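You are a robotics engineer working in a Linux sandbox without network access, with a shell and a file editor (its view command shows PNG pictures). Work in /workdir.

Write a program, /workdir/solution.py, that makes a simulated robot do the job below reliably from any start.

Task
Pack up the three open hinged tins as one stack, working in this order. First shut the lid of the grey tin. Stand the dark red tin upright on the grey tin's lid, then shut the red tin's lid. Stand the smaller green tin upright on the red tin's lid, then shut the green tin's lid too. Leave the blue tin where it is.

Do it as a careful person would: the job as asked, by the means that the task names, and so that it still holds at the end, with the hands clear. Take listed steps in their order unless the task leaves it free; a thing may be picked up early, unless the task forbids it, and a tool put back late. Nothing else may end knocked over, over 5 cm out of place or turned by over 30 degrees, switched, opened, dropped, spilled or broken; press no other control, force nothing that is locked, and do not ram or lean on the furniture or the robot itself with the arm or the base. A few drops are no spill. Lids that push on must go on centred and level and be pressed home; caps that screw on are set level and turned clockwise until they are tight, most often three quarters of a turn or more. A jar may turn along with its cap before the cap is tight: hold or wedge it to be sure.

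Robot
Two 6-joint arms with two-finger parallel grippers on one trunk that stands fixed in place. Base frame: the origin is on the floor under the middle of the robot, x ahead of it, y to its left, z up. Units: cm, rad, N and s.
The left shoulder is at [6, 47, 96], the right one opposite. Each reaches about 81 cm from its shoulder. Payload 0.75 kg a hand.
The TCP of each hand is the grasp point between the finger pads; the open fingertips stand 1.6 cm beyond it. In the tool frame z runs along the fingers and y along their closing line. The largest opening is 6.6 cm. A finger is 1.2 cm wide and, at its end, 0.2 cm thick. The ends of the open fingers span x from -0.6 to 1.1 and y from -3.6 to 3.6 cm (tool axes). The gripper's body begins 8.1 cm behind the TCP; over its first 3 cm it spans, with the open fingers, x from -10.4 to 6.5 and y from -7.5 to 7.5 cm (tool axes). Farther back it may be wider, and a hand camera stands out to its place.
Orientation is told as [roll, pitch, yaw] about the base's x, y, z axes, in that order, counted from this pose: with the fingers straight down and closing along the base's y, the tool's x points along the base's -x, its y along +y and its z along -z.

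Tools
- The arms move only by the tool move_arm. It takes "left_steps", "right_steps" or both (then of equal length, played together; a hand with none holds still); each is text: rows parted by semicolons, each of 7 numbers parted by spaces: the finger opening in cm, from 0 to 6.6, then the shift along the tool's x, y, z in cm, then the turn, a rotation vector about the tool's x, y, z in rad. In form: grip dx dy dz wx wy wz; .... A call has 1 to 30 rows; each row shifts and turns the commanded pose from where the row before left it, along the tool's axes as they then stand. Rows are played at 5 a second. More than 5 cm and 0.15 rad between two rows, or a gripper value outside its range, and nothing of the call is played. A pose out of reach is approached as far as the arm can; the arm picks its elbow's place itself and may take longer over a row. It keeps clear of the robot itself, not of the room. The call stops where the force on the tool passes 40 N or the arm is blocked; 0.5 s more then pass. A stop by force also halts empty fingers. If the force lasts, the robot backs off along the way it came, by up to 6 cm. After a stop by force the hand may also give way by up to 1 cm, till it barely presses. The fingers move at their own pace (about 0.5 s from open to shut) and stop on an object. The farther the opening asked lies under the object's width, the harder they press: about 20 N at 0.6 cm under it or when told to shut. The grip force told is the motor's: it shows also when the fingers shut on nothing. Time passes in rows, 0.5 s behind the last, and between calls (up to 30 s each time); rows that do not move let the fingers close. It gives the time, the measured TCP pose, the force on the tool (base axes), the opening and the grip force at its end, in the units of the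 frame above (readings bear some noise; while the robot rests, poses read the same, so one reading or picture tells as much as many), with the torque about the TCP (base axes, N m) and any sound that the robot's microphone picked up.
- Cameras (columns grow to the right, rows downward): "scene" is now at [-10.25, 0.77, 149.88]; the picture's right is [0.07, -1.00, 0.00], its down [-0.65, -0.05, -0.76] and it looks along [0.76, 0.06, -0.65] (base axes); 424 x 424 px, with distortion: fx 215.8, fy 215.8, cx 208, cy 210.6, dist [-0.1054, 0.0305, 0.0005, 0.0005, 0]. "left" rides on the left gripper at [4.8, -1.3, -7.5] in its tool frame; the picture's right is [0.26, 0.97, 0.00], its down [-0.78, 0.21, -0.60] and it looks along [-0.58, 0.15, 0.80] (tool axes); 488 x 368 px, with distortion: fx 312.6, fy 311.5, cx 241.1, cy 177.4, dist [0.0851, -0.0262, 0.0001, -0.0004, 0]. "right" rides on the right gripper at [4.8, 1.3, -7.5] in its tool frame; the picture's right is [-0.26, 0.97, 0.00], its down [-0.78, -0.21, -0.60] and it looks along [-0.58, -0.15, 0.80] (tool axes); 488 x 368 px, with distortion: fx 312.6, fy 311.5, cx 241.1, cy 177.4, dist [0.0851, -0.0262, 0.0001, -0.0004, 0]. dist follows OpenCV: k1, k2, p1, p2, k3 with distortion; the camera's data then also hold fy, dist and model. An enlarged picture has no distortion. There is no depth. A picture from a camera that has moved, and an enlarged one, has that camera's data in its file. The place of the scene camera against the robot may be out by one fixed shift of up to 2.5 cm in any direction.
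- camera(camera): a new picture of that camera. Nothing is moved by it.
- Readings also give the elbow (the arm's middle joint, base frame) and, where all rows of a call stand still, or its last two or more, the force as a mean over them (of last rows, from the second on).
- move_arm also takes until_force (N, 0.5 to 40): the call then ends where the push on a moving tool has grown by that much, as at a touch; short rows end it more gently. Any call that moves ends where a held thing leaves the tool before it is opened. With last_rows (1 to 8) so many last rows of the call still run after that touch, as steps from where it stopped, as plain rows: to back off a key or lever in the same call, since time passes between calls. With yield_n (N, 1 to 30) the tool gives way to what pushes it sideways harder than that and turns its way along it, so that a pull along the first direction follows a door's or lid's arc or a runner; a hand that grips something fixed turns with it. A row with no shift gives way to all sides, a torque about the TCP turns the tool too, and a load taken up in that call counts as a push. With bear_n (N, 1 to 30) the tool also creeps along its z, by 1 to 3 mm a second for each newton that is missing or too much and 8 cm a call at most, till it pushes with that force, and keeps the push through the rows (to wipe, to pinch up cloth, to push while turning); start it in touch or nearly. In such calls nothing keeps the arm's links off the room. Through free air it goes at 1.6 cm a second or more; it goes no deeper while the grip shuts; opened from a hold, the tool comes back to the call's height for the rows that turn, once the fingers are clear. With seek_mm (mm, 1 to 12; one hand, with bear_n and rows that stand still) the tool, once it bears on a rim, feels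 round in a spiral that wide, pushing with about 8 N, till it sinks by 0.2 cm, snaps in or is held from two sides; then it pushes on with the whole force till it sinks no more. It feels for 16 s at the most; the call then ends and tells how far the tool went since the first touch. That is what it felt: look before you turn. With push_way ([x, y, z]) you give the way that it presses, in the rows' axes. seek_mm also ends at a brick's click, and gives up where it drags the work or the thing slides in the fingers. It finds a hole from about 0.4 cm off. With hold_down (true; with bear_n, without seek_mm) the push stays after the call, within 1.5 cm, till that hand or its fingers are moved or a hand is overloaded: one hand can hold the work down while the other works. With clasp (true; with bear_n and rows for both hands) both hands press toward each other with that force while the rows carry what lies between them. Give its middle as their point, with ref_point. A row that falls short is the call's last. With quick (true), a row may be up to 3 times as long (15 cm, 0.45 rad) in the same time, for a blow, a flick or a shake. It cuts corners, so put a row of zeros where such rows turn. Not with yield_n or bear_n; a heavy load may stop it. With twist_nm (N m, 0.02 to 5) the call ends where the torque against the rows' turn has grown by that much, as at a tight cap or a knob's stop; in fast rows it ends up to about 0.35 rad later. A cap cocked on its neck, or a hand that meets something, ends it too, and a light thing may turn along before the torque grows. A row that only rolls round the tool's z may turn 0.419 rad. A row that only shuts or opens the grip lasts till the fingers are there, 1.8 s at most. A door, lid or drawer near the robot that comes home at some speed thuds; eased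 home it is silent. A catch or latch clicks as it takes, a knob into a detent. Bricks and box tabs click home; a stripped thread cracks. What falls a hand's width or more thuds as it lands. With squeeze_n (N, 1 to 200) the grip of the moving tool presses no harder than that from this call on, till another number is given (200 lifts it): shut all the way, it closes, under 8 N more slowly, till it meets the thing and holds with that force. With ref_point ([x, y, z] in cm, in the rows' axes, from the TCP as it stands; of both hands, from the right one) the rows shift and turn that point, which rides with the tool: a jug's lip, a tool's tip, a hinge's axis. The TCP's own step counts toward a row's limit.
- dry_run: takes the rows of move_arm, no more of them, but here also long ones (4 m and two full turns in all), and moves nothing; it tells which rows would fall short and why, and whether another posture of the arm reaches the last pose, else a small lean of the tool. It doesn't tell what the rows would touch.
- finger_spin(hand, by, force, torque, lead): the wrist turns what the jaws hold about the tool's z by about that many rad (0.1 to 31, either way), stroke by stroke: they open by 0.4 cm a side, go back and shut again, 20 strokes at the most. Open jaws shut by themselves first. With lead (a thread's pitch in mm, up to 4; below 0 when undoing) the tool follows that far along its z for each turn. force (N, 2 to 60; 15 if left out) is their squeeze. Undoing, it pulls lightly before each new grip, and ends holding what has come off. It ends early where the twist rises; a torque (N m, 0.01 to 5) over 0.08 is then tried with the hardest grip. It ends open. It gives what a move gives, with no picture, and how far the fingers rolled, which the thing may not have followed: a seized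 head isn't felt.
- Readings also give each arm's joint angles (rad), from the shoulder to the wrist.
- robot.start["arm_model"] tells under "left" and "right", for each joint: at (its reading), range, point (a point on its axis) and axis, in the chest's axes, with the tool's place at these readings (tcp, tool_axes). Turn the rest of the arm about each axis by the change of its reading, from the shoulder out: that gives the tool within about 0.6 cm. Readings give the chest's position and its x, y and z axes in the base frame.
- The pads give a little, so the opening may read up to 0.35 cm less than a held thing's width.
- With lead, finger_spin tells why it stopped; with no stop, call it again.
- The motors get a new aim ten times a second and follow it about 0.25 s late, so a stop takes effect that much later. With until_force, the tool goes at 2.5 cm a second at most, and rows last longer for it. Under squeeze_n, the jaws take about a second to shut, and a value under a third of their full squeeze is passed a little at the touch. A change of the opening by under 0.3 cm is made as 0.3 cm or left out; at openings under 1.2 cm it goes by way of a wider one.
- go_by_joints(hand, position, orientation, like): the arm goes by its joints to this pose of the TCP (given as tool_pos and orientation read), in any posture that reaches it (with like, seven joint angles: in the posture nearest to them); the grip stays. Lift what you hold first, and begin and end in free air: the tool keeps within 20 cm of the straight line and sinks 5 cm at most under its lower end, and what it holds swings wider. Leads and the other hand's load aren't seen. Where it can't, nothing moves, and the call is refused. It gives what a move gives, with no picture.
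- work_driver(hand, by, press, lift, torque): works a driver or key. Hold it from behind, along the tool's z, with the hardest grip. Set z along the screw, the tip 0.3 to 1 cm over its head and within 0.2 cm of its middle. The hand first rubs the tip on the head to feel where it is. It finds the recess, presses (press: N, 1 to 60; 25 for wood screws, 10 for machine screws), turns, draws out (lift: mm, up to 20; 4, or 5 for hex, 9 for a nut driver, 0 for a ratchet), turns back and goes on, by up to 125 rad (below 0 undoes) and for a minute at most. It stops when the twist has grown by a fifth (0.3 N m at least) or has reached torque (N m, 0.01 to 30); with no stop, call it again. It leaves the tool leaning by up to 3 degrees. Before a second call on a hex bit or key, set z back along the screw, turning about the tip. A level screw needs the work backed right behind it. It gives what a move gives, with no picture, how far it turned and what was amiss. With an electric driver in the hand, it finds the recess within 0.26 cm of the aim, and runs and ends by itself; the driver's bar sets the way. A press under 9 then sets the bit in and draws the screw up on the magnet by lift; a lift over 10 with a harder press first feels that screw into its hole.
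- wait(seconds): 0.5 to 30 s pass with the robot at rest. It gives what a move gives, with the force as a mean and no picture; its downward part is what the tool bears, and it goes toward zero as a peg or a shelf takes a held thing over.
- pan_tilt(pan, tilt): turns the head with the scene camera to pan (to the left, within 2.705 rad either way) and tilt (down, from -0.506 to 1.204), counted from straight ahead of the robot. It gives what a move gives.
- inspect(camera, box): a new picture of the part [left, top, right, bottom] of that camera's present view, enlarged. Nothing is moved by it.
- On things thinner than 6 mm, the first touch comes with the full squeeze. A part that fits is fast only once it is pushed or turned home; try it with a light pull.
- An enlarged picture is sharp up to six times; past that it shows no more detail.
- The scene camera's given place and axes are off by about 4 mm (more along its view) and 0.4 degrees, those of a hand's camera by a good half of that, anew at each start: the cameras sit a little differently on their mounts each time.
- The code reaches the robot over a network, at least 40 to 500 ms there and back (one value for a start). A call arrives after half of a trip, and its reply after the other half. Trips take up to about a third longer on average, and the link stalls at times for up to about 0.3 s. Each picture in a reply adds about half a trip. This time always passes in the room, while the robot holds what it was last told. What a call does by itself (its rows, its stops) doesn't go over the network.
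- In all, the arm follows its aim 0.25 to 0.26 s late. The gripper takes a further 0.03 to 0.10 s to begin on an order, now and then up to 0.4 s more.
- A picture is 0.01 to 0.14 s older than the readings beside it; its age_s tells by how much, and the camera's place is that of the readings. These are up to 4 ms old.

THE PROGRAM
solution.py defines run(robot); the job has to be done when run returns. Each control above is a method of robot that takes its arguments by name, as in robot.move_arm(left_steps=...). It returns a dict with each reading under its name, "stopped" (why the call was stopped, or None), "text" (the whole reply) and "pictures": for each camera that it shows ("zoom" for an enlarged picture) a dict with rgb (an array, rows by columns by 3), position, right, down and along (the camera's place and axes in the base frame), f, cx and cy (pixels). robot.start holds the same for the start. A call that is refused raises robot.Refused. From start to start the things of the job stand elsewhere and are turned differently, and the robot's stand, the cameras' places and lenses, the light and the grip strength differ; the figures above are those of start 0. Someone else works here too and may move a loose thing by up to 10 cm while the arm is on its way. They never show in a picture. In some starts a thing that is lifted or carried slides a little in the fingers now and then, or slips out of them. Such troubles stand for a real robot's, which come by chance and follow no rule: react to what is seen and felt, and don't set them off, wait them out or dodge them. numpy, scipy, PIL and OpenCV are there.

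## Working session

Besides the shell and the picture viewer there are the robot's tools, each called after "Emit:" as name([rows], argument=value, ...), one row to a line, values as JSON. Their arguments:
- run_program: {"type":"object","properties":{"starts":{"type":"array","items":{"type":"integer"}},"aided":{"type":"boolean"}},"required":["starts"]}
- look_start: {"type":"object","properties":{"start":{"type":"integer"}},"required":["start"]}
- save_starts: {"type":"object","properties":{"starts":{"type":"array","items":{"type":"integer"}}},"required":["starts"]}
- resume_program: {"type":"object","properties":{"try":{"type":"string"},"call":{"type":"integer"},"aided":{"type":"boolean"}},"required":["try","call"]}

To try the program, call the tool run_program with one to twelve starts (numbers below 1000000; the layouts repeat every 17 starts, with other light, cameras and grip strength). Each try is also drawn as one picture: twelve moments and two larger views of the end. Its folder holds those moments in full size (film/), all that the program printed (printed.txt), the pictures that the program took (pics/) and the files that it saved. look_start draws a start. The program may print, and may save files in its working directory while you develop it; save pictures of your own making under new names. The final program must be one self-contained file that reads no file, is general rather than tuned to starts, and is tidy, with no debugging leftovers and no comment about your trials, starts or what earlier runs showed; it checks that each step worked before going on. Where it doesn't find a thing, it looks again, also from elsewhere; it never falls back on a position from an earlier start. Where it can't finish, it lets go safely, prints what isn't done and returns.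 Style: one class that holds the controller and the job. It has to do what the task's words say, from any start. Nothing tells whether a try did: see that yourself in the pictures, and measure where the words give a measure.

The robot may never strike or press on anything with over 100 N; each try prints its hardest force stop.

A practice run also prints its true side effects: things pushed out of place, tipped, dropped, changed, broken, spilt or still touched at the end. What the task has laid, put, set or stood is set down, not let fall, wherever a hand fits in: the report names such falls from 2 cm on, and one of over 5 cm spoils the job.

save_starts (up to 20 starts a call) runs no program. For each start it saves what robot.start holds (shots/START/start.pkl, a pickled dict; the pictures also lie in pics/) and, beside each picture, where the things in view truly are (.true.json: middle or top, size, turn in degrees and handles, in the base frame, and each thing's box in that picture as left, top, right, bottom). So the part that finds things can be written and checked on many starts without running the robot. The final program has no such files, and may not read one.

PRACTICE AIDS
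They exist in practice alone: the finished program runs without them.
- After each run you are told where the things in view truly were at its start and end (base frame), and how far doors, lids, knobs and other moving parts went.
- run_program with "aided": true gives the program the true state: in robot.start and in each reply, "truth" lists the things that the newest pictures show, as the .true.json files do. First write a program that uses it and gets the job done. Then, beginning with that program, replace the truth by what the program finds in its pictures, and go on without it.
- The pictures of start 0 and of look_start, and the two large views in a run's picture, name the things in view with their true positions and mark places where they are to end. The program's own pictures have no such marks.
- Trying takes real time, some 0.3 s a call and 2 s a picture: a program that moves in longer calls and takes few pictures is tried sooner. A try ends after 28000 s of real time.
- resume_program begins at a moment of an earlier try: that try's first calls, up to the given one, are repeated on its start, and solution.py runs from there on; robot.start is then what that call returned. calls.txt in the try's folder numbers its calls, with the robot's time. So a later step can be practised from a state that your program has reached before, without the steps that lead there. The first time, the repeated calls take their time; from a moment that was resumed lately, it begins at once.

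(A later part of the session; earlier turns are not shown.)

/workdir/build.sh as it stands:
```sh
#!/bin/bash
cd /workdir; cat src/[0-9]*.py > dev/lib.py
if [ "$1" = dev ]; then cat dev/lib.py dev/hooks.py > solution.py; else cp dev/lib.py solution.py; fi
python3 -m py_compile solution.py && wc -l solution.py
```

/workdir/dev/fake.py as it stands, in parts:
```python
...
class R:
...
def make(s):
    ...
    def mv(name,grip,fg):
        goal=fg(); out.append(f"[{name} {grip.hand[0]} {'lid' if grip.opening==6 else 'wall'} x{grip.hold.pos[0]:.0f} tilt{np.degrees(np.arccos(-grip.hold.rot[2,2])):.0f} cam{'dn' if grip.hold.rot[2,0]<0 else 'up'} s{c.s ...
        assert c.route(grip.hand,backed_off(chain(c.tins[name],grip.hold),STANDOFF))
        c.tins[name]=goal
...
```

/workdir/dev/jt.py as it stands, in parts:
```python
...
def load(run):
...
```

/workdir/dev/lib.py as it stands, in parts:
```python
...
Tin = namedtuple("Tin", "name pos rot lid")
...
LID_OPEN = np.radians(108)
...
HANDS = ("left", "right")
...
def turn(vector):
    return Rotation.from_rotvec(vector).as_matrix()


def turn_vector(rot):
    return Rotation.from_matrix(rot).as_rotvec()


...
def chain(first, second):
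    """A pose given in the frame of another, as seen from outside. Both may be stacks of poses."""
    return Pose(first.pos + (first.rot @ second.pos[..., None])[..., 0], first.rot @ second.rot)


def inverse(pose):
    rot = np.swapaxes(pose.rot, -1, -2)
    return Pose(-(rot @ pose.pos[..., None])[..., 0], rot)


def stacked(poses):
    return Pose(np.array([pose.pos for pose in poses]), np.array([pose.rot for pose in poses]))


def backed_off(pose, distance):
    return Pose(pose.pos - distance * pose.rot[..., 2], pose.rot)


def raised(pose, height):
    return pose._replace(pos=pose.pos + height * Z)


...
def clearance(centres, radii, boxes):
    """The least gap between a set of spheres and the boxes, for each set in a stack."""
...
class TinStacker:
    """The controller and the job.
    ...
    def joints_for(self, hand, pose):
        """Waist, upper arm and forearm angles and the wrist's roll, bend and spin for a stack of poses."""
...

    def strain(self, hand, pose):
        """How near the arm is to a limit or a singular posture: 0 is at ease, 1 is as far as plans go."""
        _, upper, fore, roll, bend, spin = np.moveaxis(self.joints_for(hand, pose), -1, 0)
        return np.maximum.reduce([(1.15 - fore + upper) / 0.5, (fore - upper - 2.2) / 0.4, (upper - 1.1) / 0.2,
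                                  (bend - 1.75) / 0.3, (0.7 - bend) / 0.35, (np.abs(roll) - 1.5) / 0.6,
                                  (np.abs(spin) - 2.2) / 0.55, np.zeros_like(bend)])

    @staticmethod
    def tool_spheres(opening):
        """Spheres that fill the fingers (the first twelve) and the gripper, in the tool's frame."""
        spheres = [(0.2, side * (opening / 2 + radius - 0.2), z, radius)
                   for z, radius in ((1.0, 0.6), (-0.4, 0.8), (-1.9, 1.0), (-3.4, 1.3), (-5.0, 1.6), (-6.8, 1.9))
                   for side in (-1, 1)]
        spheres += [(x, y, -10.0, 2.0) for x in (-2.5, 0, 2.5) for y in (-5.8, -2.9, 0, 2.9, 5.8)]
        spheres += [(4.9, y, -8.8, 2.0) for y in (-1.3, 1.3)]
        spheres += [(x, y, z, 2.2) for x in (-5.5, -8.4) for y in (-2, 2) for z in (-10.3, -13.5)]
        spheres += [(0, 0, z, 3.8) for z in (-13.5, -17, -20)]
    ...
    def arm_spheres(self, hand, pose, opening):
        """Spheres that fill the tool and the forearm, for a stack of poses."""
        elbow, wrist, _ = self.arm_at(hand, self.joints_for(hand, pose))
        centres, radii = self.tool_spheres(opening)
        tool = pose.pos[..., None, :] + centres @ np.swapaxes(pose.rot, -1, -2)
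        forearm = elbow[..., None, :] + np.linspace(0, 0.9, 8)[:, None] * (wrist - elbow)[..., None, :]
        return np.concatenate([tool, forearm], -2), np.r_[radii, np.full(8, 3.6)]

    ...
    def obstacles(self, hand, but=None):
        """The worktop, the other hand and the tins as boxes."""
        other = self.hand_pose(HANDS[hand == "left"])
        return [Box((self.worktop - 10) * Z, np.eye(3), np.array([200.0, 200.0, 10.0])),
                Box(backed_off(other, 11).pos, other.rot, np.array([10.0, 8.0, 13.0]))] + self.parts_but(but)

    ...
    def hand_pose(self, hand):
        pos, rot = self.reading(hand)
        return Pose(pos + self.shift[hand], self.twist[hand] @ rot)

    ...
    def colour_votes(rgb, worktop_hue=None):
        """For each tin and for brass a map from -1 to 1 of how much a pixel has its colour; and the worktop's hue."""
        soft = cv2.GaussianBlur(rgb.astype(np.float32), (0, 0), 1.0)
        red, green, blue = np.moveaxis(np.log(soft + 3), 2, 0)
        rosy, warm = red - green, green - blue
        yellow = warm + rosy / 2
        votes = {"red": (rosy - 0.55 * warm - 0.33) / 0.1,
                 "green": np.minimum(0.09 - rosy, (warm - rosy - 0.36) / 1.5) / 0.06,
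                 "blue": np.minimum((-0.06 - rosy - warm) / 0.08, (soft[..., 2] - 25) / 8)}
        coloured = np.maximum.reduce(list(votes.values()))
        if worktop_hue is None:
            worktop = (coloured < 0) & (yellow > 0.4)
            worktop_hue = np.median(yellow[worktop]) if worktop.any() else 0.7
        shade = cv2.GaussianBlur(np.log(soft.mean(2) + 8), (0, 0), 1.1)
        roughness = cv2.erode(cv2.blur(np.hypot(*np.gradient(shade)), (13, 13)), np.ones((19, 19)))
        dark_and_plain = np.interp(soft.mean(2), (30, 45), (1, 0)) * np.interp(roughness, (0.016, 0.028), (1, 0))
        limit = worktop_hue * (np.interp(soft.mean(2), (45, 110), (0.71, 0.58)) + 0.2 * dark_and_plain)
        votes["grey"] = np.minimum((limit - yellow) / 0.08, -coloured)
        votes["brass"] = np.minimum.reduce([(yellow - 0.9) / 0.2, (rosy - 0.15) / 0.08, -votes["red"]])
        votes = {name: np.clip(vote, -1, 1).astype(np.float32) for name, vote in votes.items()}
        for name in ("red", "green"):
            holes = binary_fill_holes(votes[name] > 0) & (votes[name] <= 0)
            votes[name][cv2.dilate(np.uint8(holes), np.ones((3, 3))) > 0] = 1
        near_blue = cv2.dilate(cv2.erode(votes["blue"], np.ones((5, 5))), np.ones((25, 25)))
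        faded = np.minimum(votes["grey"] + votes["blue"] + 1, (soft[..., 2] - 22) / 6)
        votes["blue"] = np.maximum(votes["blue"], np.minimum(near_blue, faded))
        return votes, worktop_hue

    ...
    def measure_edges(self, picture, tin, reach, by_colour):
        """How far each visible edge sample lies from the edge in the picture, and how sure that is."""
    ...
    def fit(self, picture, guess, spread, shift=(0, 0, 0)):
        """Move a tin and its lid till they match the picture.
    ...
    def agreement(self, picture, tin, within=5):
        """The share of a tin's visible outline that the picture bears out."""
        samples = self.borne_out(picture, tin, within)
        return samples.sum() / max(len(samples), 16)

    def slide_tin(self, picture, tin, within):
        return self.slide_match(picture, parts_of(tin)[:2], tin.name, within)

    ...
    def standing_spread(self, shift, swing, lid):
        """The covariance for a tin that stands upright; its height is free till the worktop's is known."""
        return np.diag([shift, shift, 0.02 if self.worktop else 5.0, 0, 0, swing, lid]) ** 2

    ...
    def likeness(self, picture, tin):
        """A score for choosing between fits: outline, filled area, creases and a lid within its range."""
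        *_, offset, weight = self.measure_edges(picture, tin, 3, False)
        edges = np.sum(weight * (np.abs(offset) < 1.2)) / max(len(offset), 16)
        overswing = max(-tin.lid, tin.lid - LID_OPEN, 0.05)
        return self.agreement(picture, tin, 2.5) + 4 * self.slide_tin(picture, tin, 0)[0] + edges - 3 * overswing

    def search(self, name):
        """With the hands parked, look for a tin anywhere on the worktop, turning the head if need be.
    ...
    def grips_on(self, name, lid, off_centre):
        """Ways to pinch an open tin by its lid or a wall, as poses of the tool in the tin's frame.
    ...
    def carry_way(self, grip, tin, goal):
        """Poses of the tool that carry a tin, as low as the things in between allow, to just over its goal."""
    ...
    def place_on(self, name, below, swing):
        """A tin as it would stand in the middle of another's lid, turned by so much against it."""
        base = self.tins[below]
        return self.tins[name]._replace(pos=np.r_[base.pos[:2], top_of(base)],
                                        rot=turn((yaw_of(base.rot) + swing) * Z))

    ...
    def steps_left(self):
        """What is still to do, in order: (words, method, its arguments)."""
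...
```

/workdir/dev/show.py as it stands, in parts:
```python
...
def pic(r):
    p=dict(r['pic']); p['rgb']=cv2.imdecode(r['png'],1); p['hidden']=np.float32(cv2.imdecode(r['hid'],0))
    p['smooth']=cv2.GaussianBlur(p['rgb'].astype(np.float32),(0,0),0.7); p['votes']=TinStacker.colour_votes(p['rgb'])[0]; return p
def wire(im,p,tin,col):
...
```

```bash
cd /workdir; awk '$1>=194 && $1<=236' runs/034_start122079/log.txt | cut -c1-130; cat > dev/replay_carry.py <<'EOF'
from fake import *
c=make(122079%17); c.worktop=92.57
def T(n,p,yaw,lid): return Tin(n,np.array(p),turn(np.radians(yaw)*Z),np.radians(lid))
c.tins=dict(red=T('red',[33.61,5.78,98.84],89.4,.9),grey=T('grey',[33.33,5.77,92.57],89.9,0),blue=T('blue',[55.83,5.82,92.58],89.7,0),green=T('green',[39.14,-14.73,92.57],-13.7,108.4))
rec=pickle.load(open('/workdir/runs/035_start122079/rec.pkl','rb')); mv=pickle.load(open('/workdir/runs/035_start122079/moves.pkl','rb'))
for h in HANDS:
    m=mv[0]['arm_model'][h]; j=np.array([m['point'][1],m['point'][3],m['point'][5],m['tcp']]); c.links[h]=(j[0]+mv[0]['chest position'],*np.linalg.norm(np.diff(j,axis=0),axis=1))
c.shift['right']=np.array([-0.66,1.36,1.72]); c.shift['left']=np.array([-.6,1,1.9])
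goal=c.place_on('green','red',0)
g=[g for g in c.grips_on('green',LID_OPEN,0) if g.hand=='right' and np.allclose(g.hold.pos,[1,-3.85,5]) and np.allclose(g.hold.rot[:,2],[.77,0,-.64],atol=.02) and g.hold.rot[0,0]<0][0]
w=c.carry_way(g,c.tins['green'],goal); print('plan', w and c.strain('right',stacked(w)))
c.twist['right']=turn(np.radians([2.25,-3.03,-0.64]))
for i in (57,59):
    r=rec[i]; st=[m['r'] for m in mv[1:] if m['r']['time_s']<=r['t']][-1]; c.state.update(st)
    t=Tin(*r['fit']); c.tins['green']=t; gg=g._replace(hold=chain(inverse(t),c.hand_pose('right'))); c.held='green',gg
    S=c.strain
    def spy(h,p):
        s=S(h,p); print(' strain',s); j=c.joints_for(h,p); print(' joints last',j[-1],'jump',np.abs(np.diff(j,axis=0)).max(), 'clear',clearance(*c.arm_spheres(h,p,.7),c.obstacles(h,'green'))); return s
    c.strain=spy; print(i,gg.hold.pos,np.degrees(turn_vector(g.hold.rot.T@gg.hold.rot)),bool(c.carry_way(gg,t,goal))); c.strain=S
EOF
cd dev; python3 replay_carry.py
```

```text
 194.2    jaws r 0.0 0.22 33.0
 196.0    mv r [ 39.26 -18.81 100.35] err [ 0.14  0.17 -0.12] 0.2 F 12 str 0.00
 196.0  held#58  green [ 39.28 -14.56  95.31] yaw -13.9 tilt 0.8 lid 108.0 ag 1.00  w 0.22
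 196.0  moved?#59 False red [33.52  5.49 98.84] yaw 89.5 tilt 0.0 lid 0.9 ag 1.00  w 0.22
 198.3    mv r [ 39.45 -18.02 100.28] err [-0.09 -0.24 -0.07] 0.7 F 17 str 0.00
 199.7    mv r [ 39.59 -16.1  100.28] err [-0.08  0.1   0.04] 0.3 F 18 str 0.00
 201.9    mv r [ 39.7  -14.06 107.34] err [0.02 0.06 0.07] 0.6 F 11 str 0.00
 203.9    mv r [ 39.77 -11.93 112.38] err [ 0.02 -0.12  0.02] 0.6 F 7 str 0.00
 203.9  held#60  green [ 37.49  -8.63 107.27] yaw 16.1 tilt 1.9 lid 107.2 ag 0.75  w 0.22
 203.9  moved?#61 False red [33.52  5.49 98.84] yaw 89.5 tilt 0.0 lid 0.9 ag 1.00  w 0.22
 206.3    mv r [ 39.8 -11.3 113. ] err [-0.    0.07  0.05] 0.4 F 16 str 0.00
 207.8    mv r [ 39.82  -8.98 113.05] err [ 0.01  0.03 -0.12] 0.3 F 16 str 0.00
 209.2    mv r [ 39.74  -6.58 112.99] err [0.02 0.   0.01] 0.3 F 18 str 0.00
 210.7    mv r [ 39.57  -4.11 113.  ] err [ 0.06  0.16 -0.  ] 0.5 F 20 str 0.00
 212.1    mv r [ 39.29  -1.6  112.99] err [-0.05 -0.18 -0.1 ] 0.2 F 19 str 0.00
 213.5    mv r [ 38.89   0.94 112.96] err [0.02 0.02 0.02] 0.2 F 22 str 0.25
 214.9    mv r [ 38.37   3.5  112.96] err [0.08 0.1  0.05] 0.2 F 24 str 0.60
 216.4    mv r [ 37.74   6.04 113.03] err [ 0.17 -0.15 -0.09] 0.3 F 15 str 1.04
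 217.4    mv r [ 37.5    6.88 112.96] err [ 0.16 -0.04 -0.03] 0.6 F 30 str 1.20
 217.4  held#62  green [ 32.68   5.53 107.67] yaw 88.7 tilt 3.2 lid 108.5 ag 1.00  w 0.22
 217.4  moved?#63 False red [33.52  5.49 98.84] yaw 89.5 tilt 0.0 lid 0.9 ag 0.94  w 0.22
 220.2    mv r [ 38.18   6.83 112.65] err [-0.26  0.17 -0.43] 1.2 F 35 str 1.16
 221.2    mv r [ 38.18   6.83 112.65] err [-0.07  0.05  0.08] 0.3 F 34 str 1.14
 221.2  held#64  green [ 33.4    5.54 107.23] yaw 89.4 tilt 0.5 lid 108.5 ag 1.00  w 0.22
 221.2  touching [ 38.11   6.88 112.73] [21.5, 25.0, 9.3]
 226.0  touched [ 38.06   6.76 111.41] [16.8, 19.9, 11.9]
 226.0  held#65  green [ 33.63   5.49 105.72] yaw 89.8 tilt 1.1 lid 107.3 ag 0.93  w 0.22
 226.0  release 
 230.3    mv r [ 38.02   6.72 114.89] err [ 0.28  0.23 -0.62] 0.2 F 29 str 1.27
 232.3    mv r [ 37.91   3.26 117.76] err [-0.02  0.03 -0.16] 0.5 F 30 str 1.12
plan [0.   0.   0.   0.   0.   0.   0.   0.   0.   0.   0.   0.   0.   0.   0.   0.   0.03 0.08 0.11 0.13 0.13 0.12 0.09 0.05 0.   0.   0.01 0.09 0.18 0.29 0.4  0.52 0.66 0.81]
 strain [0.   0.   0.   0.   0.   0.   0.   0.   0.   0.   0.   0.   0.   0.   0.   0.   0.   0.   0.   0.   0.   0.   0.   0.   0.01 0.09 0.17 0.26 0.36 0.47 0.58 0.72 0.87 1.04]
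 joints last [ 0.85  0.74  1.37  0.61  1.17 -0.76] jump 0.12138569836248436 clear [ 6.5   6.5   6.5   6.41  6.24  6.35  7.1   8.36  9.97 11.02 10.67 10.36  9.79  9.23  8.7   8.2   7.74  7.33  6.98  6.7   6.5   6.39  6.36  6.33  6.31  6.3   6.28  6.28  6.28  6.25  6.25  6.25  6.3
  6.3 ]
57 [ 1.04 -3.97  5.04] [-0.75 -0.6   0.61] True
 strain [0.   0.   0.   0.   0.   0.   0.   0.   0.   0.   0.   0.   0.   0.01 0.08 0.16 0.24 0.33 0.43 0.54 0.67 0.8  0.95 1.14 1.35]
 joints last [ 0.86  0.81  1.29  0.56  1.29 -0.7 ] jump 0.08385915592523074 clear [10.6  10.28 10.02  9.47  8.95  8.46  8.    7.59  7.23  6.94  6.72  6.59  6.53  6.5   6.48  6.45  6.44  6.42  6.41  6.41  6.37  6.36  6.36  6.4   6.38]
59 [ 1.44 -3.85  5.16] [-1.58  2.4   0.11] False
```

```bash
cd /workdir; ./build.sh dev; cd dev; time python3 fake.py; cd ..; python3 - <<'EOF'
import glob,re,collections
d=collections.defaultdict(list)
for f in sorted(glob.glob('runs/03[1-5]_*/log.txt')):
    s=int(re.search(r'start(\d+)',f)[1]); step=''; best={}
    for l in open(f):
        m=re.search(r'(SHUT|STACK) (\w+)',l)
        if m: step=m[1][:2]+m[2]
        m=re.search(r' F (\d+) str ([\d.]+)',l)
        if m:
            b=best.setdefault(step,[0,0]); b[0]=max(b[0],int(m[1])); b[1]=max(b[1],float(m[2]))
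    d[s%17].append(best)
for k in sorted(d):
    steps=['SHgrey','STred','SHred','STgreen','SHgreen']
    print(k,len(d[k]),'  '.join('%s F%d s%.2f'%(t,max(b[t][0] for b in d[k]),max(b[t][1] for b in d[k])) for t in steps))
EOF
```

```text
1357 solution.py
0 l55h15/0.8 [red l lid x0 tilt27 camdn s0.0/0.0 ->(41,10,90)] l55h-15/0.7 [green r lid x0 tilt43 camdn s0.0/0.3 ->(38,-18,120)] [green r lid x0 tilt71 camup s0.0/0.4 ->(41,10,90)] l55h-15/0.7 2s
1 l40h-30/0.9 [red l lid x0 tilt43 camup s0.0/0.0 ->(53,12,90)] l55h-15/0.8 [green r lid x0 tilt52 camdn s0.0/0.0 ->(50,-10,90)] [green l lid x0 tilt71 camdn s0.4/0.0 ->(53,12,90)] l55h-30/0.8 1s
2 r70h15/0.8 [red l lid x0 tilt27 camdn s0.0/0.0 ->(34,5,90)] l55h-15/0.7 [green r wall x1 tilt50 camdn s0.0/0.7 ->(34,5,90)] l70h-15/0.7 1s
3 l55h15/0.9 [red l lid x0 tilt35 camup s0.0/0.0 ->(48,10,90)] l55h-15/0.7 [green r wall x0 tilt40 camdn s0.2/0.0 ->(46,-14,90)] [green l lid x0 tilt62 camdn s0.7/0.0 ->(48,10,90)] l70h-15/0.8 1s
4 l40h-30/0.9 [red l lid x0 tilt43 camup s0.0/0.0 ->(46,5,90)] l55h-15/0.8 [green r lid x0 tilt27 camdn s0.0/0.0 ->(46,-18,120)] [green r lid x0 tilt71 camup s0.0/0.3 ->(46,5,90)] l70h-15/0.8 1s
5 r70h15/0.8 [red l lid x0 tilt35 camdn s0.0/0.0 ->(38,5,90)] l55h-15/0.7 [green r wall x0 tilt10 camdn s0.0/0.0 ->(38,-18,90)] [green r lid x0 tilt62 camup s0.0/0.1 ->(38,5,90)] l70h-15/0.7 2s
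6 l70h15/0.9 [red l lid x0 tilt35 camup s0.0/0.0 ->(49,10,90)] l55h-15/0.7 [green r lid x0 tilt27 camdn s0.0/0.0 ->(46,-10,90)] [green l lid x0 tilt62 camdn s0.4/0.0 ->(49,10,90)] l70h-15/0.8 1s
7 l55h15/0.8 [red l lid x0 tilt35 camup s0.0/0.0 ->(53,17,90)] l40h-15/0.8 [green r lid x0 tilt27 camup s0.0/0.0 ->(38,-2,150)] [green l lid x0 tilt62 camdn s0.2/0.0 ->(53,17,90)] l55h-15/0.7 2s
8 l40h-30/0.9 [red l lid x0 tilt35 camup s0.0/0.0 ->(53,15,90)] l55h0/0.8 [green r wall x1 tilt50 camdn s0.5/0.8 ->(50,-6,90)] [green l lid x0 tilt62 camdn s0.2/0.0 ->(53,15,90)] l55h-15/0.7 1s
9 r40h15/0.8 [red r lid x-1 tilt62 camdn s0.3/0.0 ->(53,-10,90)] r55h15/0.7 [green r lid x0 tilt71 camdn s0.8/0.0 ->(53,-10,90)] r70h15/0.9 1s
10 r70h15/0.8 [red l lid x0 tilt27 camdn s0.0/0.0 ->(35,5,90)] l55h-15/0.7 [green r lid x0 tilt43 camdn s0.4/0.6 ->(35,5,90)] l70h-15/0.7 1s
11 l70h0/1.0 [red l lid x0 tilt43 camup s0.0/0.1 ->(50,5,90)] l55h-15/0.8 [green r wall x0 tilt10 camdn s0.0/0.0 ->(46,-22,-0)] [green r lid x0 tilt71 camdn s0.0/0.6 ->(50,5,90)] l70h-15/0.8 1s
12 l40h-30/0.9 [red l lid x0 tilt43 camup s0.0/0.0 ->(53,12,90)] l55h-15/0.8 [green l lid x0 tilt52 camup s0.3/0.2 ->(53,12,90)] l55h-30/0.8 1s
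13 l55h15/0.8 [red l lid x0 tilt35 camup s0.0/0.0 ->(53,16,90)] l55h0/0.8 [green l lid x0 tilt52 camup s0.3/0.1 ->(53,16,90)] l55h-15/0.7 1s
14 r70h15/0.9 [red l lid x1 tilt62 camup s0.0/0.2 ->(53,0,90)] l70h-15/1.1 [green r lid x0 tilt43 camdn s0.1/0.0 ->(58,-22,90)] [green r lid x0 tilt71 camup s0.0/0.5 ->(53,0,90)] r70h30/1.3 1s
15 l40h-30/0.9 [red l lid x0 tilt43 camup s0.0/0.0 ->(47,5,90)] l55h-15/0.8 [green r lid x0 tilt71 camup s0.0/0.3 ->(47,5,90)] l70h-15/0.8 1s
16 l40h-30/0.9 [red l lid x0 tilt43 camup s0.0/0.1 ->(53,10,90)] l55h-15/0.7 [green r lid x0 tilt35 camdn s0.0/0.0 ->(48,-10,90)] [green l lid x0 tilt71 camdn s0.3/0.0 ->(53,10,90)] l70h-15/0.8 3s
0 3 SHgrey F21 s0.80  STred F23 s0.75  SHred F18 s0.77  STgreen F34 s1.16  SHgreen F20 s0.76
1 2 SHgrey F19 s0.78  STred F18 s0.76  SHred F19 s0.77  STgreen F29 s1.06  SHgreen F23 s0.75
2 6 SHgrey F21 s0.77  STred F24 s0.77  SHred F19 s0.78  STgreen F35 s1.29  SHgreen F19 s0.77
3 3 SHgrey F21 s0.78  STred F23 s0.78  SHred F20 s0.78  STgreen F32 s1.02  SHgreen F21 s0.76
4 3 SHgrey F22 s0.74  STred F26 s0.76  SHred F22 s0.77  STgreen F28 s0.77  SHgreen F21 s0.80
5 1 SHgrey F17 s0.74  STred F20 s0.79  SHred F17 s0.75  STgreen F23 s0.76  SHgreen F19 s0.77
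6 2 SHgrey F21 s0.75  STred F24 s0.78  SHred F19 s0.77  STgreen F31 s1.04  SHgreen F23 s0.75
7 4 SHgrey F20 s0.76  STred F22 s0.78  SHred F20 s0.76  STgreen F29 s0.76  SHgreen F23 s0.75
8 1 SHgrey F20 s0.74  STred F26 s0.73  SHred F20 s0.73  STgreen F30 s0.92  SHgreen F23 s0.71
9 1 SHgrey F22 s0.74  STred F28 s0.78  SHred F19 s0.73  STgreen F20 s0.88  SHgreen F19 s0.78
10 2 SHgrey F23 s0.73  STred F21 s0.78  SHred F17 s0.74  STgreen F23 s0.77  SHgreen F18 s0.77
11 3 SHgrey F22 s0.77  STred F26 s0.74  SHred F25 s0.79  STgreen F32 s1.03  SHgreen F23 s0.77
12 2 SHgrey F24 s0.80  STred F24 s0.78  SHred F22 s0.76  STgreen F24 s0.75  SHgreen F26 s0.77
13 2 SHgrey F20 s0.76  STred F23 s0.75  SHred F20 s0.79  STgreen F28 s0.79  SHgreen F22 s0.78
14 3 SHgrey F22 s0.76  STred F26 s0.74  SHred F23 s0.78  STgreen F30 s1.01  SHgreen F27 s0.81
15 3 SHgrey F22 s0.76  STred F25 s0.78  SHred F21 s0.76  STgreen F30 s0.79  SHgreen F21 s0.77
16 2 SHgrey F22 s0.76  STred F24 s0.75  SHred F21 s0.78  STgreen F30 s1.08  SHgreen F21 s0.78
real	0m13.015s
user	0m22.305s
sys	0m0.107s
```

```bash
cd /workdir; cat > dev/terms.py <<'EOF'
from fake import *
def terms(c,hand,pose):
    _, upper, fore, roll, bend, spin = np.moveaxis(c.joints_for(hand, pose), -1, 0)
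    return np.array([(1.15 - fore + upper) / 0.5, (fore - upper - 2.2) / 0.4, (upper - 1.1) / 0.2,(bend - 1.75) / 0.3, (0.7 - bend) / 0.35, (np.abs(roll) - 1.5) / 0.6,(np.abs(spin) - 2.2) / 0.55])
N='reach fold upper bendhi bendlo roll spin'.split()
def one(s):
    c=make(s); out=[]
    def mv(name,grip,fg):
        goal=fg(); w=c.carry_way(grip,c.tins[name],goal); w=stacked(w+[chain(goal,grip.hold),chain(c.tins[name],grip.hold),backed_off(raised(chain(goal,grip.hold),3.5),4.5)]); t=terms(c,grip.hand,w).max(1)
        out.append(f"[{name} {grip.hand[0]} {'lid' if grip.opening==6 else 'wall'} "+' '.join(f'{n}{v:.2f}' for n,v in zip(N,t) if v>.4)+']'); c.tins[name]=goal
    def sh(name): c.tins[name]=c.tins[name]._replace(lid=0.)
    c.move_tin=mv; c.shut_lid=sh; c.has_moved=c.sight_worktop=c.park=lambda *a:False
    for _ in range(9):
        st=c.steps_left()
        if not st: break
        st[0][1](*st[0][2])
    return ' '.join([str(s)]+out)
if __name__=='__main__':
    from multiprocessing import Pool
    print(*Pool(2).map(one,range(17),1),sep='\n')
EOF
cd dev; python3 terms.py; cd ..; grep -H " F 3[0-9] " runs/03[1-5]*/log.txt | awk '{print $1}' | sort | uniq -c | awk '{split($2,a,"start"); split(a[2],b,"/"); print $1, $2, b[1]%17}'; grep -h " F 3[2-9] " runs/03[1-5]*/log.txt | cut -c1-100
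```

```text
0 [red l lid ] [green r lid ] [green r lid reach0.57]
1 [red l lid ] [green r lid bendlo0.71] [green l lid reach0.81]
2 [red l lid ] [green r wall reach0.90]
3 [red l lid ] [green r wall ] [green l lid reach0.95]
4 [red l lid ] [green r lid ] [green r lid reach0.53]
5 [red l lid ] [green r wall ] [green r lid ]
6 [red l lid ] [green r lid ] [green l lid reach0.95 bendlo0.43]
7 [red l lid ] [green r lid ] [green l lid ]
8 [red l lid reach0.40] [green r wall reach0.94 bendlo0.86] [green l lid reach0.84]
9 [red r lid reach0.80] [green r lid bendlo0.66 roll0.76 spin0.56]
10 [red l lid ] [green r lid reach1.01 bendlo0.43]
11 [red l lid ] [green r wall ] [green r lid reach0.86 bendlo1.03]
12 [red l lid ] [green l lid reach0.71]
13 [red l lid ] [green l lid reach0.73]
14 [red l lid ] [green r lid ] [green r lid reach0.78]
15 [red l lid ] [green r lid reach0.56]
16 [red l lid ] [green r lid ] [green l lid reach0.81]
2 runs/031_start223280/log.txt: 2
1 runs/032_start197929/log.txt: 15
1 runs/032_start207556/log.txt: 3
2 runs/032_start342686/log.txt: 0
1 runs/032_start528162/log.txt: 6
2 runs/032_start665688/log.txt: 2
1 runs/032_start786788/log.txt: 11
1 runs/033_start281222/log.txt: 8
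1 runs/033_start396978/log.txt: 11
1 runs/033_start572678/log.txt: 16
1 runs/033_start914716/log.txt: 14
4 runs/034_start122079/log.txt: 2
3 runs/034_start658750/log.txt: 0
1 runs/034_start786788/log.txt: 11
2 runs/035_start88810/log.txt: 2
 177.1    mv r [ 39.63   5.29 111.52] err [ 0.01 -0.   -0.13] 0.4 F 32 str 0.92
 234.5    mv l [ 38.6   -4.03 119.23] err [ 0.12 -0.15 -0.24] 0.8 F 32 str 0.97
 231.0    mv l [ 32.86  -5.54 119.1 ] err [-0.04  0.15  0.17] 0.5 F 33 str 1.04
 220.2    mv r [ 38.18   6.83 112.65] err [-0.26  0.17 -0.43] 1.2 F 35 str 1.16
 221.2    mv r [ 38.18   6.83 112.65] err [-0.07  0.05  0.08] 0.3 F 34 str 1.14
 256.7    mv l [ 29.95  -4.53 120.11] err [-0.06  0.04 -0.24] 0.8 F 34 str 0.98
 243.9    mv l [ 37.85 -11.72 119.42] err [ 0.05 -0.04 -0.18] 0.7 F 32 str 0.93
 182.1    mv r [ 38.78   4.06 110.95] err [-0.3   0.3  -0.53] 1.1 F 32 str 0.88
```

```bash
cd /workdir/dev; cat > g1.py <<'EOF'
from show import *
np.set_printoptions(precision=2,suppress=True,linewidth=200)
rec=load('035_start122079')
c=TinStacker.__new__(TinStacker)
for i in (106,178):
    r=rec[i]; p=pic(r); c.tins={n:Tin(*t) for n,t in r['tins'].items()}; c.worktop=r['worktop']; g=c.tins['green']
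    for lid in np.linspace(0,LID_OPEN,9):
        f=c.fit(p,g._replace(lid=lid),c.standing_spread(1.5,.15,.15)); *_,o,w=c.measure_edges(p,f,3,False)
        print(i,round(np.degrees(lid)),f.pos,round(np.degrees(f.lid),1),'ag %.2f like %.2f area %.2f edges %.2f'%(c.agreement(p,f),c.likeness(p,f),c.slide_tin(p,f,0)[0],np.sum(w*(np.abs(o)<1.2))/max(len(o),16)))
p=pic(rec[106]); print(p['rgb'].shape)
s=p['rgb'].shape[0]/440
for y in (150,180,210,230,260):
    print([p['smooth'][int(y*s),int(x*s)].astype(int).tolist() for x in (145,180,220,260,300)])
v=p['votes']; im=np.hstack([p['rgb'],np.dstack([np.uint8(127+127*v['green'])]*3),np.dstack([np.uint8(127+127*v['grey'])]*3)]); cv2.imwrite('../pics/s.png',im[...,::-1])
EOF
python3 g1.py
```

```text
106 0 [ 34.11   5.87 105.12] 13.9 ag 0.67 like 1.83 area 0.23 edges 0.41
106 14 [ 34.11   5.87 105.12] 14.0 ag 0.67 like 1.85 area 0.23 edges 0.42
106 27 [ 34.1    5.87 105.12] 14.1 ag 0.67 like 1.84 area 0.23 edges 0.41
106 40 [ 34.05   5.88 105.12] 33.0 ag 0.58 like 1.32 area 0.14 edges 0.34
106 54 [ 34.1    5.89 105.12] 56.6 ag 0.56 like 1.17 area 0.09 edges 0.38
106 68 [ 34.09   5.9  105.12] 61.4 ag 0.54 like 1.11 area 0.09 edges 0.36
106 81 [ 34.09   5.86 105.12] 88.8 ag 0.62 like 1.64 area 0.18 edges 0.43
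106 94 [ 34.11   5.86 105.12] 89.0 ag 0.62 like 1.65 area 0.19 edges 0.41
106 108 [ 34.14   5.9  105.12] 108.7 ag 0.76 like 1.82 area 0.25 edges 0.24
178 0 [ 34.12   5.86 105.12] 13.8 ag 0.69 like 1.84 area 0.23 edges 0.39
178 14 [ 34.11   5.86 105.12] 13.9 ag 0.69 like 1.84 area 0.23 edges 0.39
178 27 [ 34.09   5.86 105.12] 14.1 ag 0.69 like 1.85 area 0.23 edges 0.40
178 40 [ 34.04   5.86 105.12] 33.9 ag 0.59 like 1.34 area 0.14 edges 0.36
178 54 [ 34.12   5.86 105.12] 55.5 ag 0.53 like 1.20 area 0.10 edges 0.40
178 68 [ 34.08   5.86 105.12] 63.7 ag 0.58 like 1.18 area 0.10 edges 0.34
178 81 [ 34.09   5.84 105.12] 88.8 ag 0.62 like 1.64 area 0.18 edges 0.40
178 94 [ 34.1    5.84 105.12] 89.0 ag 0.62 like 1.63 area 0.18 edges 0.39
178 108 [ 34.06   5.85 105.12] 108.8 ag 0.76 like 1.96 area 0.27 edges 0.31
(424, 424, 3)
[[185, 186, 143], [186, 184, 142], [183, 182, 138], [175, 176, 129], [162, 166, 111]]
[[192, 187, 147], [196, 191, 153], [191, 186, 149], [181, 178, 135], [169, 171, 119]]
[[201, 194, 158], [206, 197, 163], [203, 195, 161], [191, 186, 146], [176, 174, 126]]
[[207, 198, 165], [213, 203, 171], [209, 200, 166], [196, 188, 151], [179, 176, 130]]
[[65, 80, 38], [64, 79, 36], [66, 83, 39], [68, 85, 40], [68, 87, 40]]
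```

View /workdir/pics/s.png

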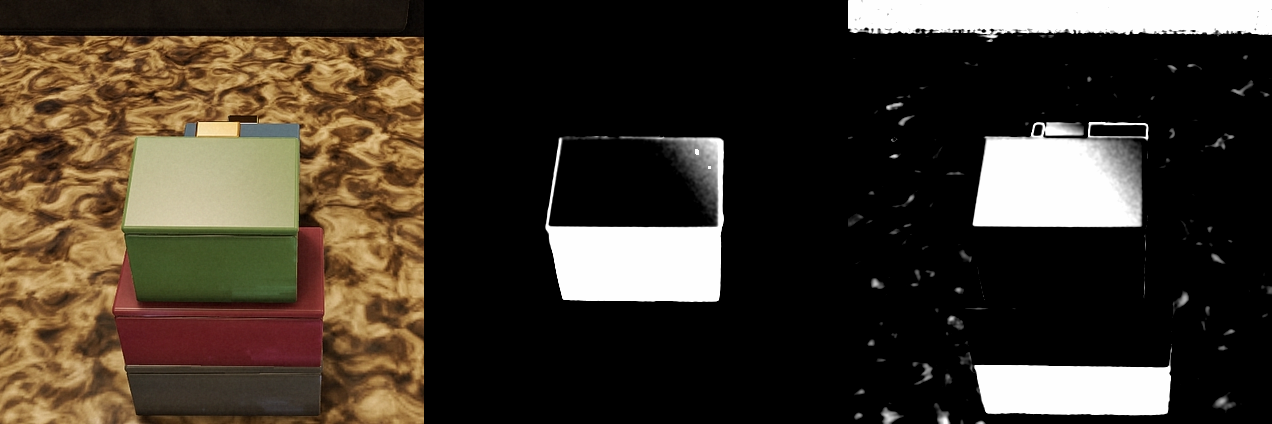

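```bash
cd /workdir/dev; cat > g2.py <<'EOF'
import glob,inspect,textwrap,lib
from show import *
np.set_printoptions(precision=2,suppress=True,linewidth=200)
src=textwrap.dedent(inspect.getsource(TinStacker.colour_votes)).replace('@staticmethod\n','')
old='''    votes = {name: np.clip(vote, -1, 1).astype(np.float32) for name, vote in votes.items()}
    for name in ("red", "green"):
        holes = binary_fill_holes(votes[name] > 0) & (votes[name] <= 0)
        votes[name][cv2.dilate(np.uint8(holes), np.ones((3, 3))) > 0] = 1
'''
assert old in src
def variant(body):
    ns=dict(vars(lib)); exec(src.replace(old,body),ns); return ns['colour_votes']
def mk(th,br): return variant(f'''    glare = (votes["grey"] > -1) & (soft.mean(2) > {br})
    for name in ("red", "green"):
        holes = binary_fill_holes(votes[name] > 0) | (binary_fill_holes(votes[name] > {th}) & glare)
        holes &= votes[name] <= 0
        votes[name][cv2.dilate(np.uint8(holes), np.ones((3, 3))) > 0] = 1
    votes = {{name: np.clip(vote, -1, 1).astype(np.float32) for name, vote in votes.items()}}
''')
V=[TinStacker.colour_votes,mk(-1,120),mk(-1.5,120),mk(-2,120)]
def one(run):
    out=[]; c=TinStacker.__new__(TinStacker); rec=load(run)
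    for i,r in enumerate(rec):
        if 'fit' not in r or r['fit'][0] not in('red','green'): continue
        p=pic(r); c.tins={n:Tin(*t) for n,t in r['tins'].items()}; f=Tin(*r['fit']); row=[]
        for v in V:
            p['votes']=v(p['rgb'])[0]; row.append(c.agreement(p,f,3))
        out.append((run,i,r['tag'],f.name,np.array(row)))
    return out
if __name__=='__main__':
    from multiprocessing import Pool
    runs=[d.split('/')[-2] for d in sorted(glob.glob('/workdir/runs/03[2-5]_*/rec.pkl'))]
    res=sum(Pool(2).map(one,runs,1),[]); A=np.array([r[4] for r in res]); print(len(A),A.mean(0),(A<.7).sum(0))
    for k in range(1,len(V)):
        d=A[:,k]-A[:,0]; print(k,'better',(d>.03).sum(),'worse',(d<-.03).sum())
        for j in list(np.argsort(d)[:4])+list(np.argsort(-d)[:3]): print('  ',*res[j])
EOF
time python3 g2.py
```

```text
1752 [0.91 0.91 0.91 0.9 ] [110 107 107 121]
1 better 171 worse 113
   032_start207556 82 moved? green [1.   0.78 0.78 0.78]
   032_start207556 77 track green [0.98 0.77 0.77 0.77]
   032_start207556 81 moved? green [1.   0.81 0.79 0.79]
   033_start385376 82 moved? green [0.62 0.44 0.44 0.44]
   035_start122079 124 track green [0.61 1.   1.   1.  ]
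   035_start122079 106 track green [0.61 1.   1.   1.  ]
   035_start122079 160 track green [0.61 0.93 0.95 0.95]
2 better 174 worse 208
   033_start385376 81 moved? green [0.97 0.79 0.71 0.71]
   033_start275863 77 track green [1.   0.85 0.75 0.72]
   033_start385376 77 track green [0.95 0.79 0.71 0.71]
   033_start914716 6 search green [1.   0.89 0.77 0.72]
   035_start122079 106 track green [0.61 1.   1.   1.  ]
   035_start122079 124 track green [0.61 1.   1.   1.  ]
   035_start122079 142 track green [0.61 0.93 0.98 0.98]
3 better 178 worse 286
   033_start914716 53 moved? green [0.98 0.98 0.87 0.7 ]
   033_start914716 19 track green [0.98 0.98 0.89 0.7 ]
   033_start914716 49 track green [1.   1.   0.89 0.72]
   033_start914716 42 track green [1.   0.98 0.89 0.72]
   035_start122079 106 track green [0.61 1.   1.   1.  ]
   035_start122079 124 track green [0.61 1.   1.   1.  ]
   035_start122079 142 track green [0.61 0.93 0.98 0.98]
real	2m19.019s
user	4m28.807s
sys	0m4.230s
```

```bash
cd /workdir/dev; python3 - <<'EOF'
s=open('g2.py').read()
a=s.index('def mk('); b=s.index('def one(')
s=s[:a]+'''def mk(th,k): return variant(f\'\'\'    for name in ("red", "green"):
        rim = votes[name] > {th}
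        glare = np.uint8(binary_fill_holes(rim) & ~rim & (soft.mean(2) > 120))
        glare = cv2.morphologyEx(glare, cv2.MORPH_OPEN, np.ones(({k}, {k}))) > 0
        holes = binary_fill_holes(votes[name] > 0) & (votes[name] <= 0) | glare
        votes[name][cv2.dilate(np.uint8(holes), np.ones((3, 3))) > 0] = 1
    votes = {{name: np.clip(vote, -1, 1).astype(np.float32) for name, vote in votes.items()}}
\'\'\')
V=[TinStacker.colour_votes,mk(-0.7,15),mk(-1,15),mk(-1.3,15)]
'''+s[b:]
open('g2.py','w').write(s)
EOF
time python3 g2.py
```

```text
1752 [0.91 0.91 0.91 0.91] [110 110 108 106]
1 better 0 worse 0
   032_start197929 3 search red [0.89 0.89 0.89 0.89]
   032_start197929 6 search green [0.87 0.87 0.87 0.87]
   032_start197929 14 track green [0.93 0.93 0.93 0.93]
   032_start197929 15 track red [0.89 0.89 0.89 0.89]
   032_start197929 3 search red [0.89 0.89 0.89 0.89]
   032_start197929 6 search green [0.87 0.87 0.87 0.87]
   032_start197929 14 track green [0.93 0.93 0.93 0.93]
2 better 2 worse 0
   034_start199427 55 moved? green [0.83 0.83 0.83 0.83]
   034_start199427 71 held green [1. 1. 1. 1.]
   034_start199427 70 moved? red [1. 1. 1. 1.]
   034_start199427 69 held green [0.96 0.96 0.96 0.96]
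   035_start122079 106 track green [0.61 0.61 0.8  0.78]
   035_start122079 124 track green [0.61 0.61 0.8  0.78]
   035_start88810 30 moved? red [0.92 0.92 0.92 0.92]
3 better 4 worse 0
   034_start199427 50 track red [1. 1. 1. 1.]
   034_start199427 69 held green [0.96 0.96 0.96 0.96]
   034_start199427 68 moved? green [1. 1. 1. 1.]
   034_start199427 67 moved? green [1. 1. 1. 1.]
   035_start122079 106 track green [0.61 0.61 0.8  0.78]
   035_start122079 124 track green [0.61 0.61 0.8  0.78]
   035_start122079 142 track green [0.61 0.61 0.61 0.78]
real	2m20.533s
user	4m32.352s
sys	0m3.607s
```

```bash
cd /workdir; cat dev/ed.py; grep -n "def track\|def watch_held\|def carry_way\|def set_down\|def move_tin\|def grips_on" src/*.py; cd dev; cat > g3.py <<'EOF'
import glob,re
from show import *
np.set_printoptions(precision=2,suppress=True,linewidth=200)
def one(run):
    out=[]; c=TinStacker.__new__(TinStacker); rec=load(run); wall=False; idx=[]
    for l in open(f'/workdir/runs/{run}/log.txt'):
        if ' MOVE ' in l: wall=not l.strip().endswith('6.0')
        m=re.search(r'held#(\d+)',l)
        if m and wall: idx.append(int(m[1]))
    for i in idx:
        r=rec[i]; p=pic(r); c.tins={n:Tin(*t) for n,t in r['tins'].items()}; f=Tin(*r['fit']); g=f._replace(lid=c.tins[f.name].lid)
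        sp=np.diag([.9,.9,.9,.1,.1,.06,.15])**2
        fits=[c.fit(p,g._replace(lid=g.lid-s),sp) for s in (0,.3,.6)]
        out.append((run,i,np.degrees([t.lid for t in fits]),np.array([c.likeness(p,t) for t in fits]),np.array([c.agreement(p,t) for t in fits])))
    return out
if __name__=='__main__':
    from multiprocessing import Pool
    runs=[d.split('/')[-2] for d in sorted(glob.glob('/workdir/runs/0[23][1-9]_*/rec.pkl')) if d.split('/')[-2][:3]>='029']
    res=sum(Pool(2).map(one,runs,1),[]); print(len(res))
    gain=[max([r[3][k]-r[3][0] for k in (1,2) if abs(r[2][k]-r[2][0])>5] or [-9]) for r in res]
    for j in np.argsort(gain)[::-1][:10]: print('%.2f'%gain[j],*res[j])
EOF
time python3 g3.py
```

```text
def sub(p,old,new):
    p='/workdir/src/'+p; s=open(p).read(); assert s.count(old)==1,(p,s.count(old),old); open(p,'w').write(s.replace(old,new))
def between(p,a,b,new):
    p='/workdir/src/'+p; s=open(p).read(); assert s.count(a)==1,(p,a); i=s.index(a); j=s.index(b,i) if b else len(s); open(p,'w').write(s[:i]+new+s[j:])
src/30_look.py:129:    def track(self, name):
src/30_look.py:195:    def watch_held(self):
src/40_plan.py:3:    def grips_on(self, name, lid, off_centre):
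src/40_plan.py:47:    def carry_way(self, grip, tin, goal):
src/50_job.py:84:    def set_down(self, goal):
src/50_job.py:129:    def move_tin(self, name, grip, find_goal):
106
1.04 035_start122079 78 [109.38  88.92  78.23] [1.44 2.47 1.99] [0.45 0.88 0.69]
0.41 034_start756877 66 [103.27  91.08  82.42] [4.34 4.76 4.72] [0.93 1.   1.  ]
0.15 034_start199427 57 [114.33 103.68  84.17] [2.42 2.57 2.39] [0.89 0.88 0.84]
0.13 035_start122079 77 [107.76  86.74  79.31] [3.03 3.06 3.16] [0.66 0.72 0.69]
0.13 035_start122079 75 [108.81  87.14  78.79] [2.97 3.03 3.1 ] [0.66 0.75 0.66]
0.12 032_start342686 58 [108.77  92.65  75.74] [2.44 2.48 2.57] [0.93 0.93 0.93]
0.06 029_start351135 58 [108.62  98.86  88.17] [2.43 2.5  2.44] [0.89 0.86 0.91]
0.05 034_start658750 57 [112.68 103.24  87.17] [2.6  2.65 2.51] [0.92 0.89 0.91]
-0.04 029_start351135 60 [107.45  99.01  71.87] [4.45 4.41 3.25] [1.   0.97 0.68]
-0.05 034_start756877 67 [91.02 82.27 74.44] [4.95 4.9  4.27] [1.   1.   0.83]
real	0m8.751s
user	0m15.066s
sys	0m0.922s
```

```bash
cd /workdir; awk '/MOVE green/{f=1} f' runs/034_start756877/log.txt | head -34 | cut -c1-130; python3 dev/show.py 034_start756877 63 65 66 67 68 69; grep -h "held.*green" runs/0[23]*/log.txt | awk '{for(i=1;i<=NF;i++) if($i=="lid" && $(i+1)<100) print}' | wc -l;  grep "held.*green" runs/02[3-9]*/log.txt runs/03*/log.txt | awk '{for(i=1;i<=NF;i++) if($i=="lid" && $(i+1)<100) print $1}' | sort | uniq -c
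```

```text
 156.8 MOVE green right [ 0.   -3.85  5.  ] z [ 0.5   0.   -0.87] x [-0.87 -0.   -0.5 ] 4.4
 162.3    mv r [ 47.83 -27.38 108.5 ] err [ 0.25 -0.06 -0.69] 1.6 F 16 str 0.00
 162.3  moved?#61 False green [ 51.08 -10.8   92.42] yaw 14.0 tilt 0.0 lid 107.6 ag 0.79  
 164.7    mv r [ 48.62 -15.38 103.48] err [ 0.08 -0.02 -0.21] 0.6 F 15 str 0.00
 164.7  locate#62 right True [ 1.48 -0.52  1.07] [-1.3   0.56  1.76]
 166.7  moved?#63 False green [ 51.08 -10.8   92.42] yaw 14.0 tilt 0.0 lid 107.6 ag 0.74  
 168.6    mv r [ 50.31 -14.96 100.45] err [-0.25 -0.01 -0.06] 0.6 F 5 str 0.00
 168.6  moved?#64 False green [ 51.08 -10.8   92.42] yaw 14.0 tilt 0.0 lid 107.6 ag 0.71  
 170.9    mv r [ 52.01 -14.54  97.42] err [0.02 0.06 0.02] 0.3 F 17 str 0.00
 172.4    jaws r 0.0 0.23 32.9
 174.0    mv r [ 52.13 -14.51 100.24] err [ 0.05 -0.03 -0.35] 0.4 F 11 str 0.00
 174.0  held#65  green [ 50.86 -10.7   95.05] yaw 14.1 tilt 1.4 lid 107.9 ag 0.72  w 0.23
 175.4    mv r [ 51.97 -14.4  100.05] err [-0.16 -0.06  0.  ] 0.7 F 23 str 0.00
 176.9    mv r [ 51.3  -13.91 100.04] err [ 0.05  0.02 -0.01] 0.4 F 21 str 0.00
 178.1    mv r [ 50.54 -13.27 100.03] err [0.   0.   0.05] 0.4 F 21 str 0.00
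 180.0    mv r [ 49.65 -12.51 100.08] err [0.13 0.08 0.42] 0.8 F 20 str 0.00
 181.3    mv r [ 48.62 -11.65 100.5 ] err [-0.02 -0.03 -0.18] 0.4 F 19 str 0.00
 182.6    mv r [ 47.43 -10.74 100.33] err [ 0.08 -0.04 -0.02] 0.4 F 20 str 0.00
 183.9    mv r [ 46.06  -9.8  100.31] err [ 0.12 -0.    0.06] 0.3 F 15 str 0.01
 183.9  held#66  green [42.29 -9.31 95.32] yaw 90.1 tilt 5.2 lid 91.5 ag 1.00  w 0.23
 185.5    mv r [ 45.91 -10.07  99.47] err [-0.02 -0.01  0.03] 0.4 F 21 str 0.07
 185.5  held#67  green [ 42.22 -10.05  94.23] yaw 89.8 tilt 0.5 lid 91.1 ag 1.00  w 0.23
 185.5  touching [ 45.89 -10.08  99.5 ] [-15.9, -12.2, -6.8]
 189.9  touched [46.09 -9.9  97.68] [1.6, 1.2, 4.5]
 189.9  held#68  green [42.36 -9.9  92.44] yaw 90.0 tilt 0.6 lid 91.1 ag 1.00  w 0.23
 189.9  release 
 194.8    mv r [ 46.08  -9.9  101.18] err [0.09 0.13 0.1 ] 0.5 F 10 str 0.17
 196.2    mv r [ 46.06 -11.92 105.2 ] err [-0.15  0.08  0.07] 0.4 F 9 str 0.25
 200.1    mv r [ 29.41 -47.37 119.16] err [-0.31 -0.18  0.31] 1.4 F 13 str 0.76
 201.6  track#69 True green [42.43 -9.91 92.41] yaw 90.0 tilt 0.0 lid 90.3 ag 1.00  
 201.6  track#70 True red [50.04 10.34 98.69] yaw 89.5 tilt 0.0 lid 0.6 ag 1.00  
 201.6  track#71 True grey [49.69 10.21 92.42] yaw 89.7 tilt 0.0 lid 0.0 ag 0.96  
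 201.6  track#72 True blue [72.1  10.22 92.42] yaw -90.5 tilt 0.0 lid 0.0 ag 0.96  
 201.6 STACK green red call 163
11
      2 runs/028_start54/log.txt:
      1 runs/031_start223280/log.txt:
      3 runs/034_start756877/log.txt:
      5 runs/035_start122079/log.txt:
```

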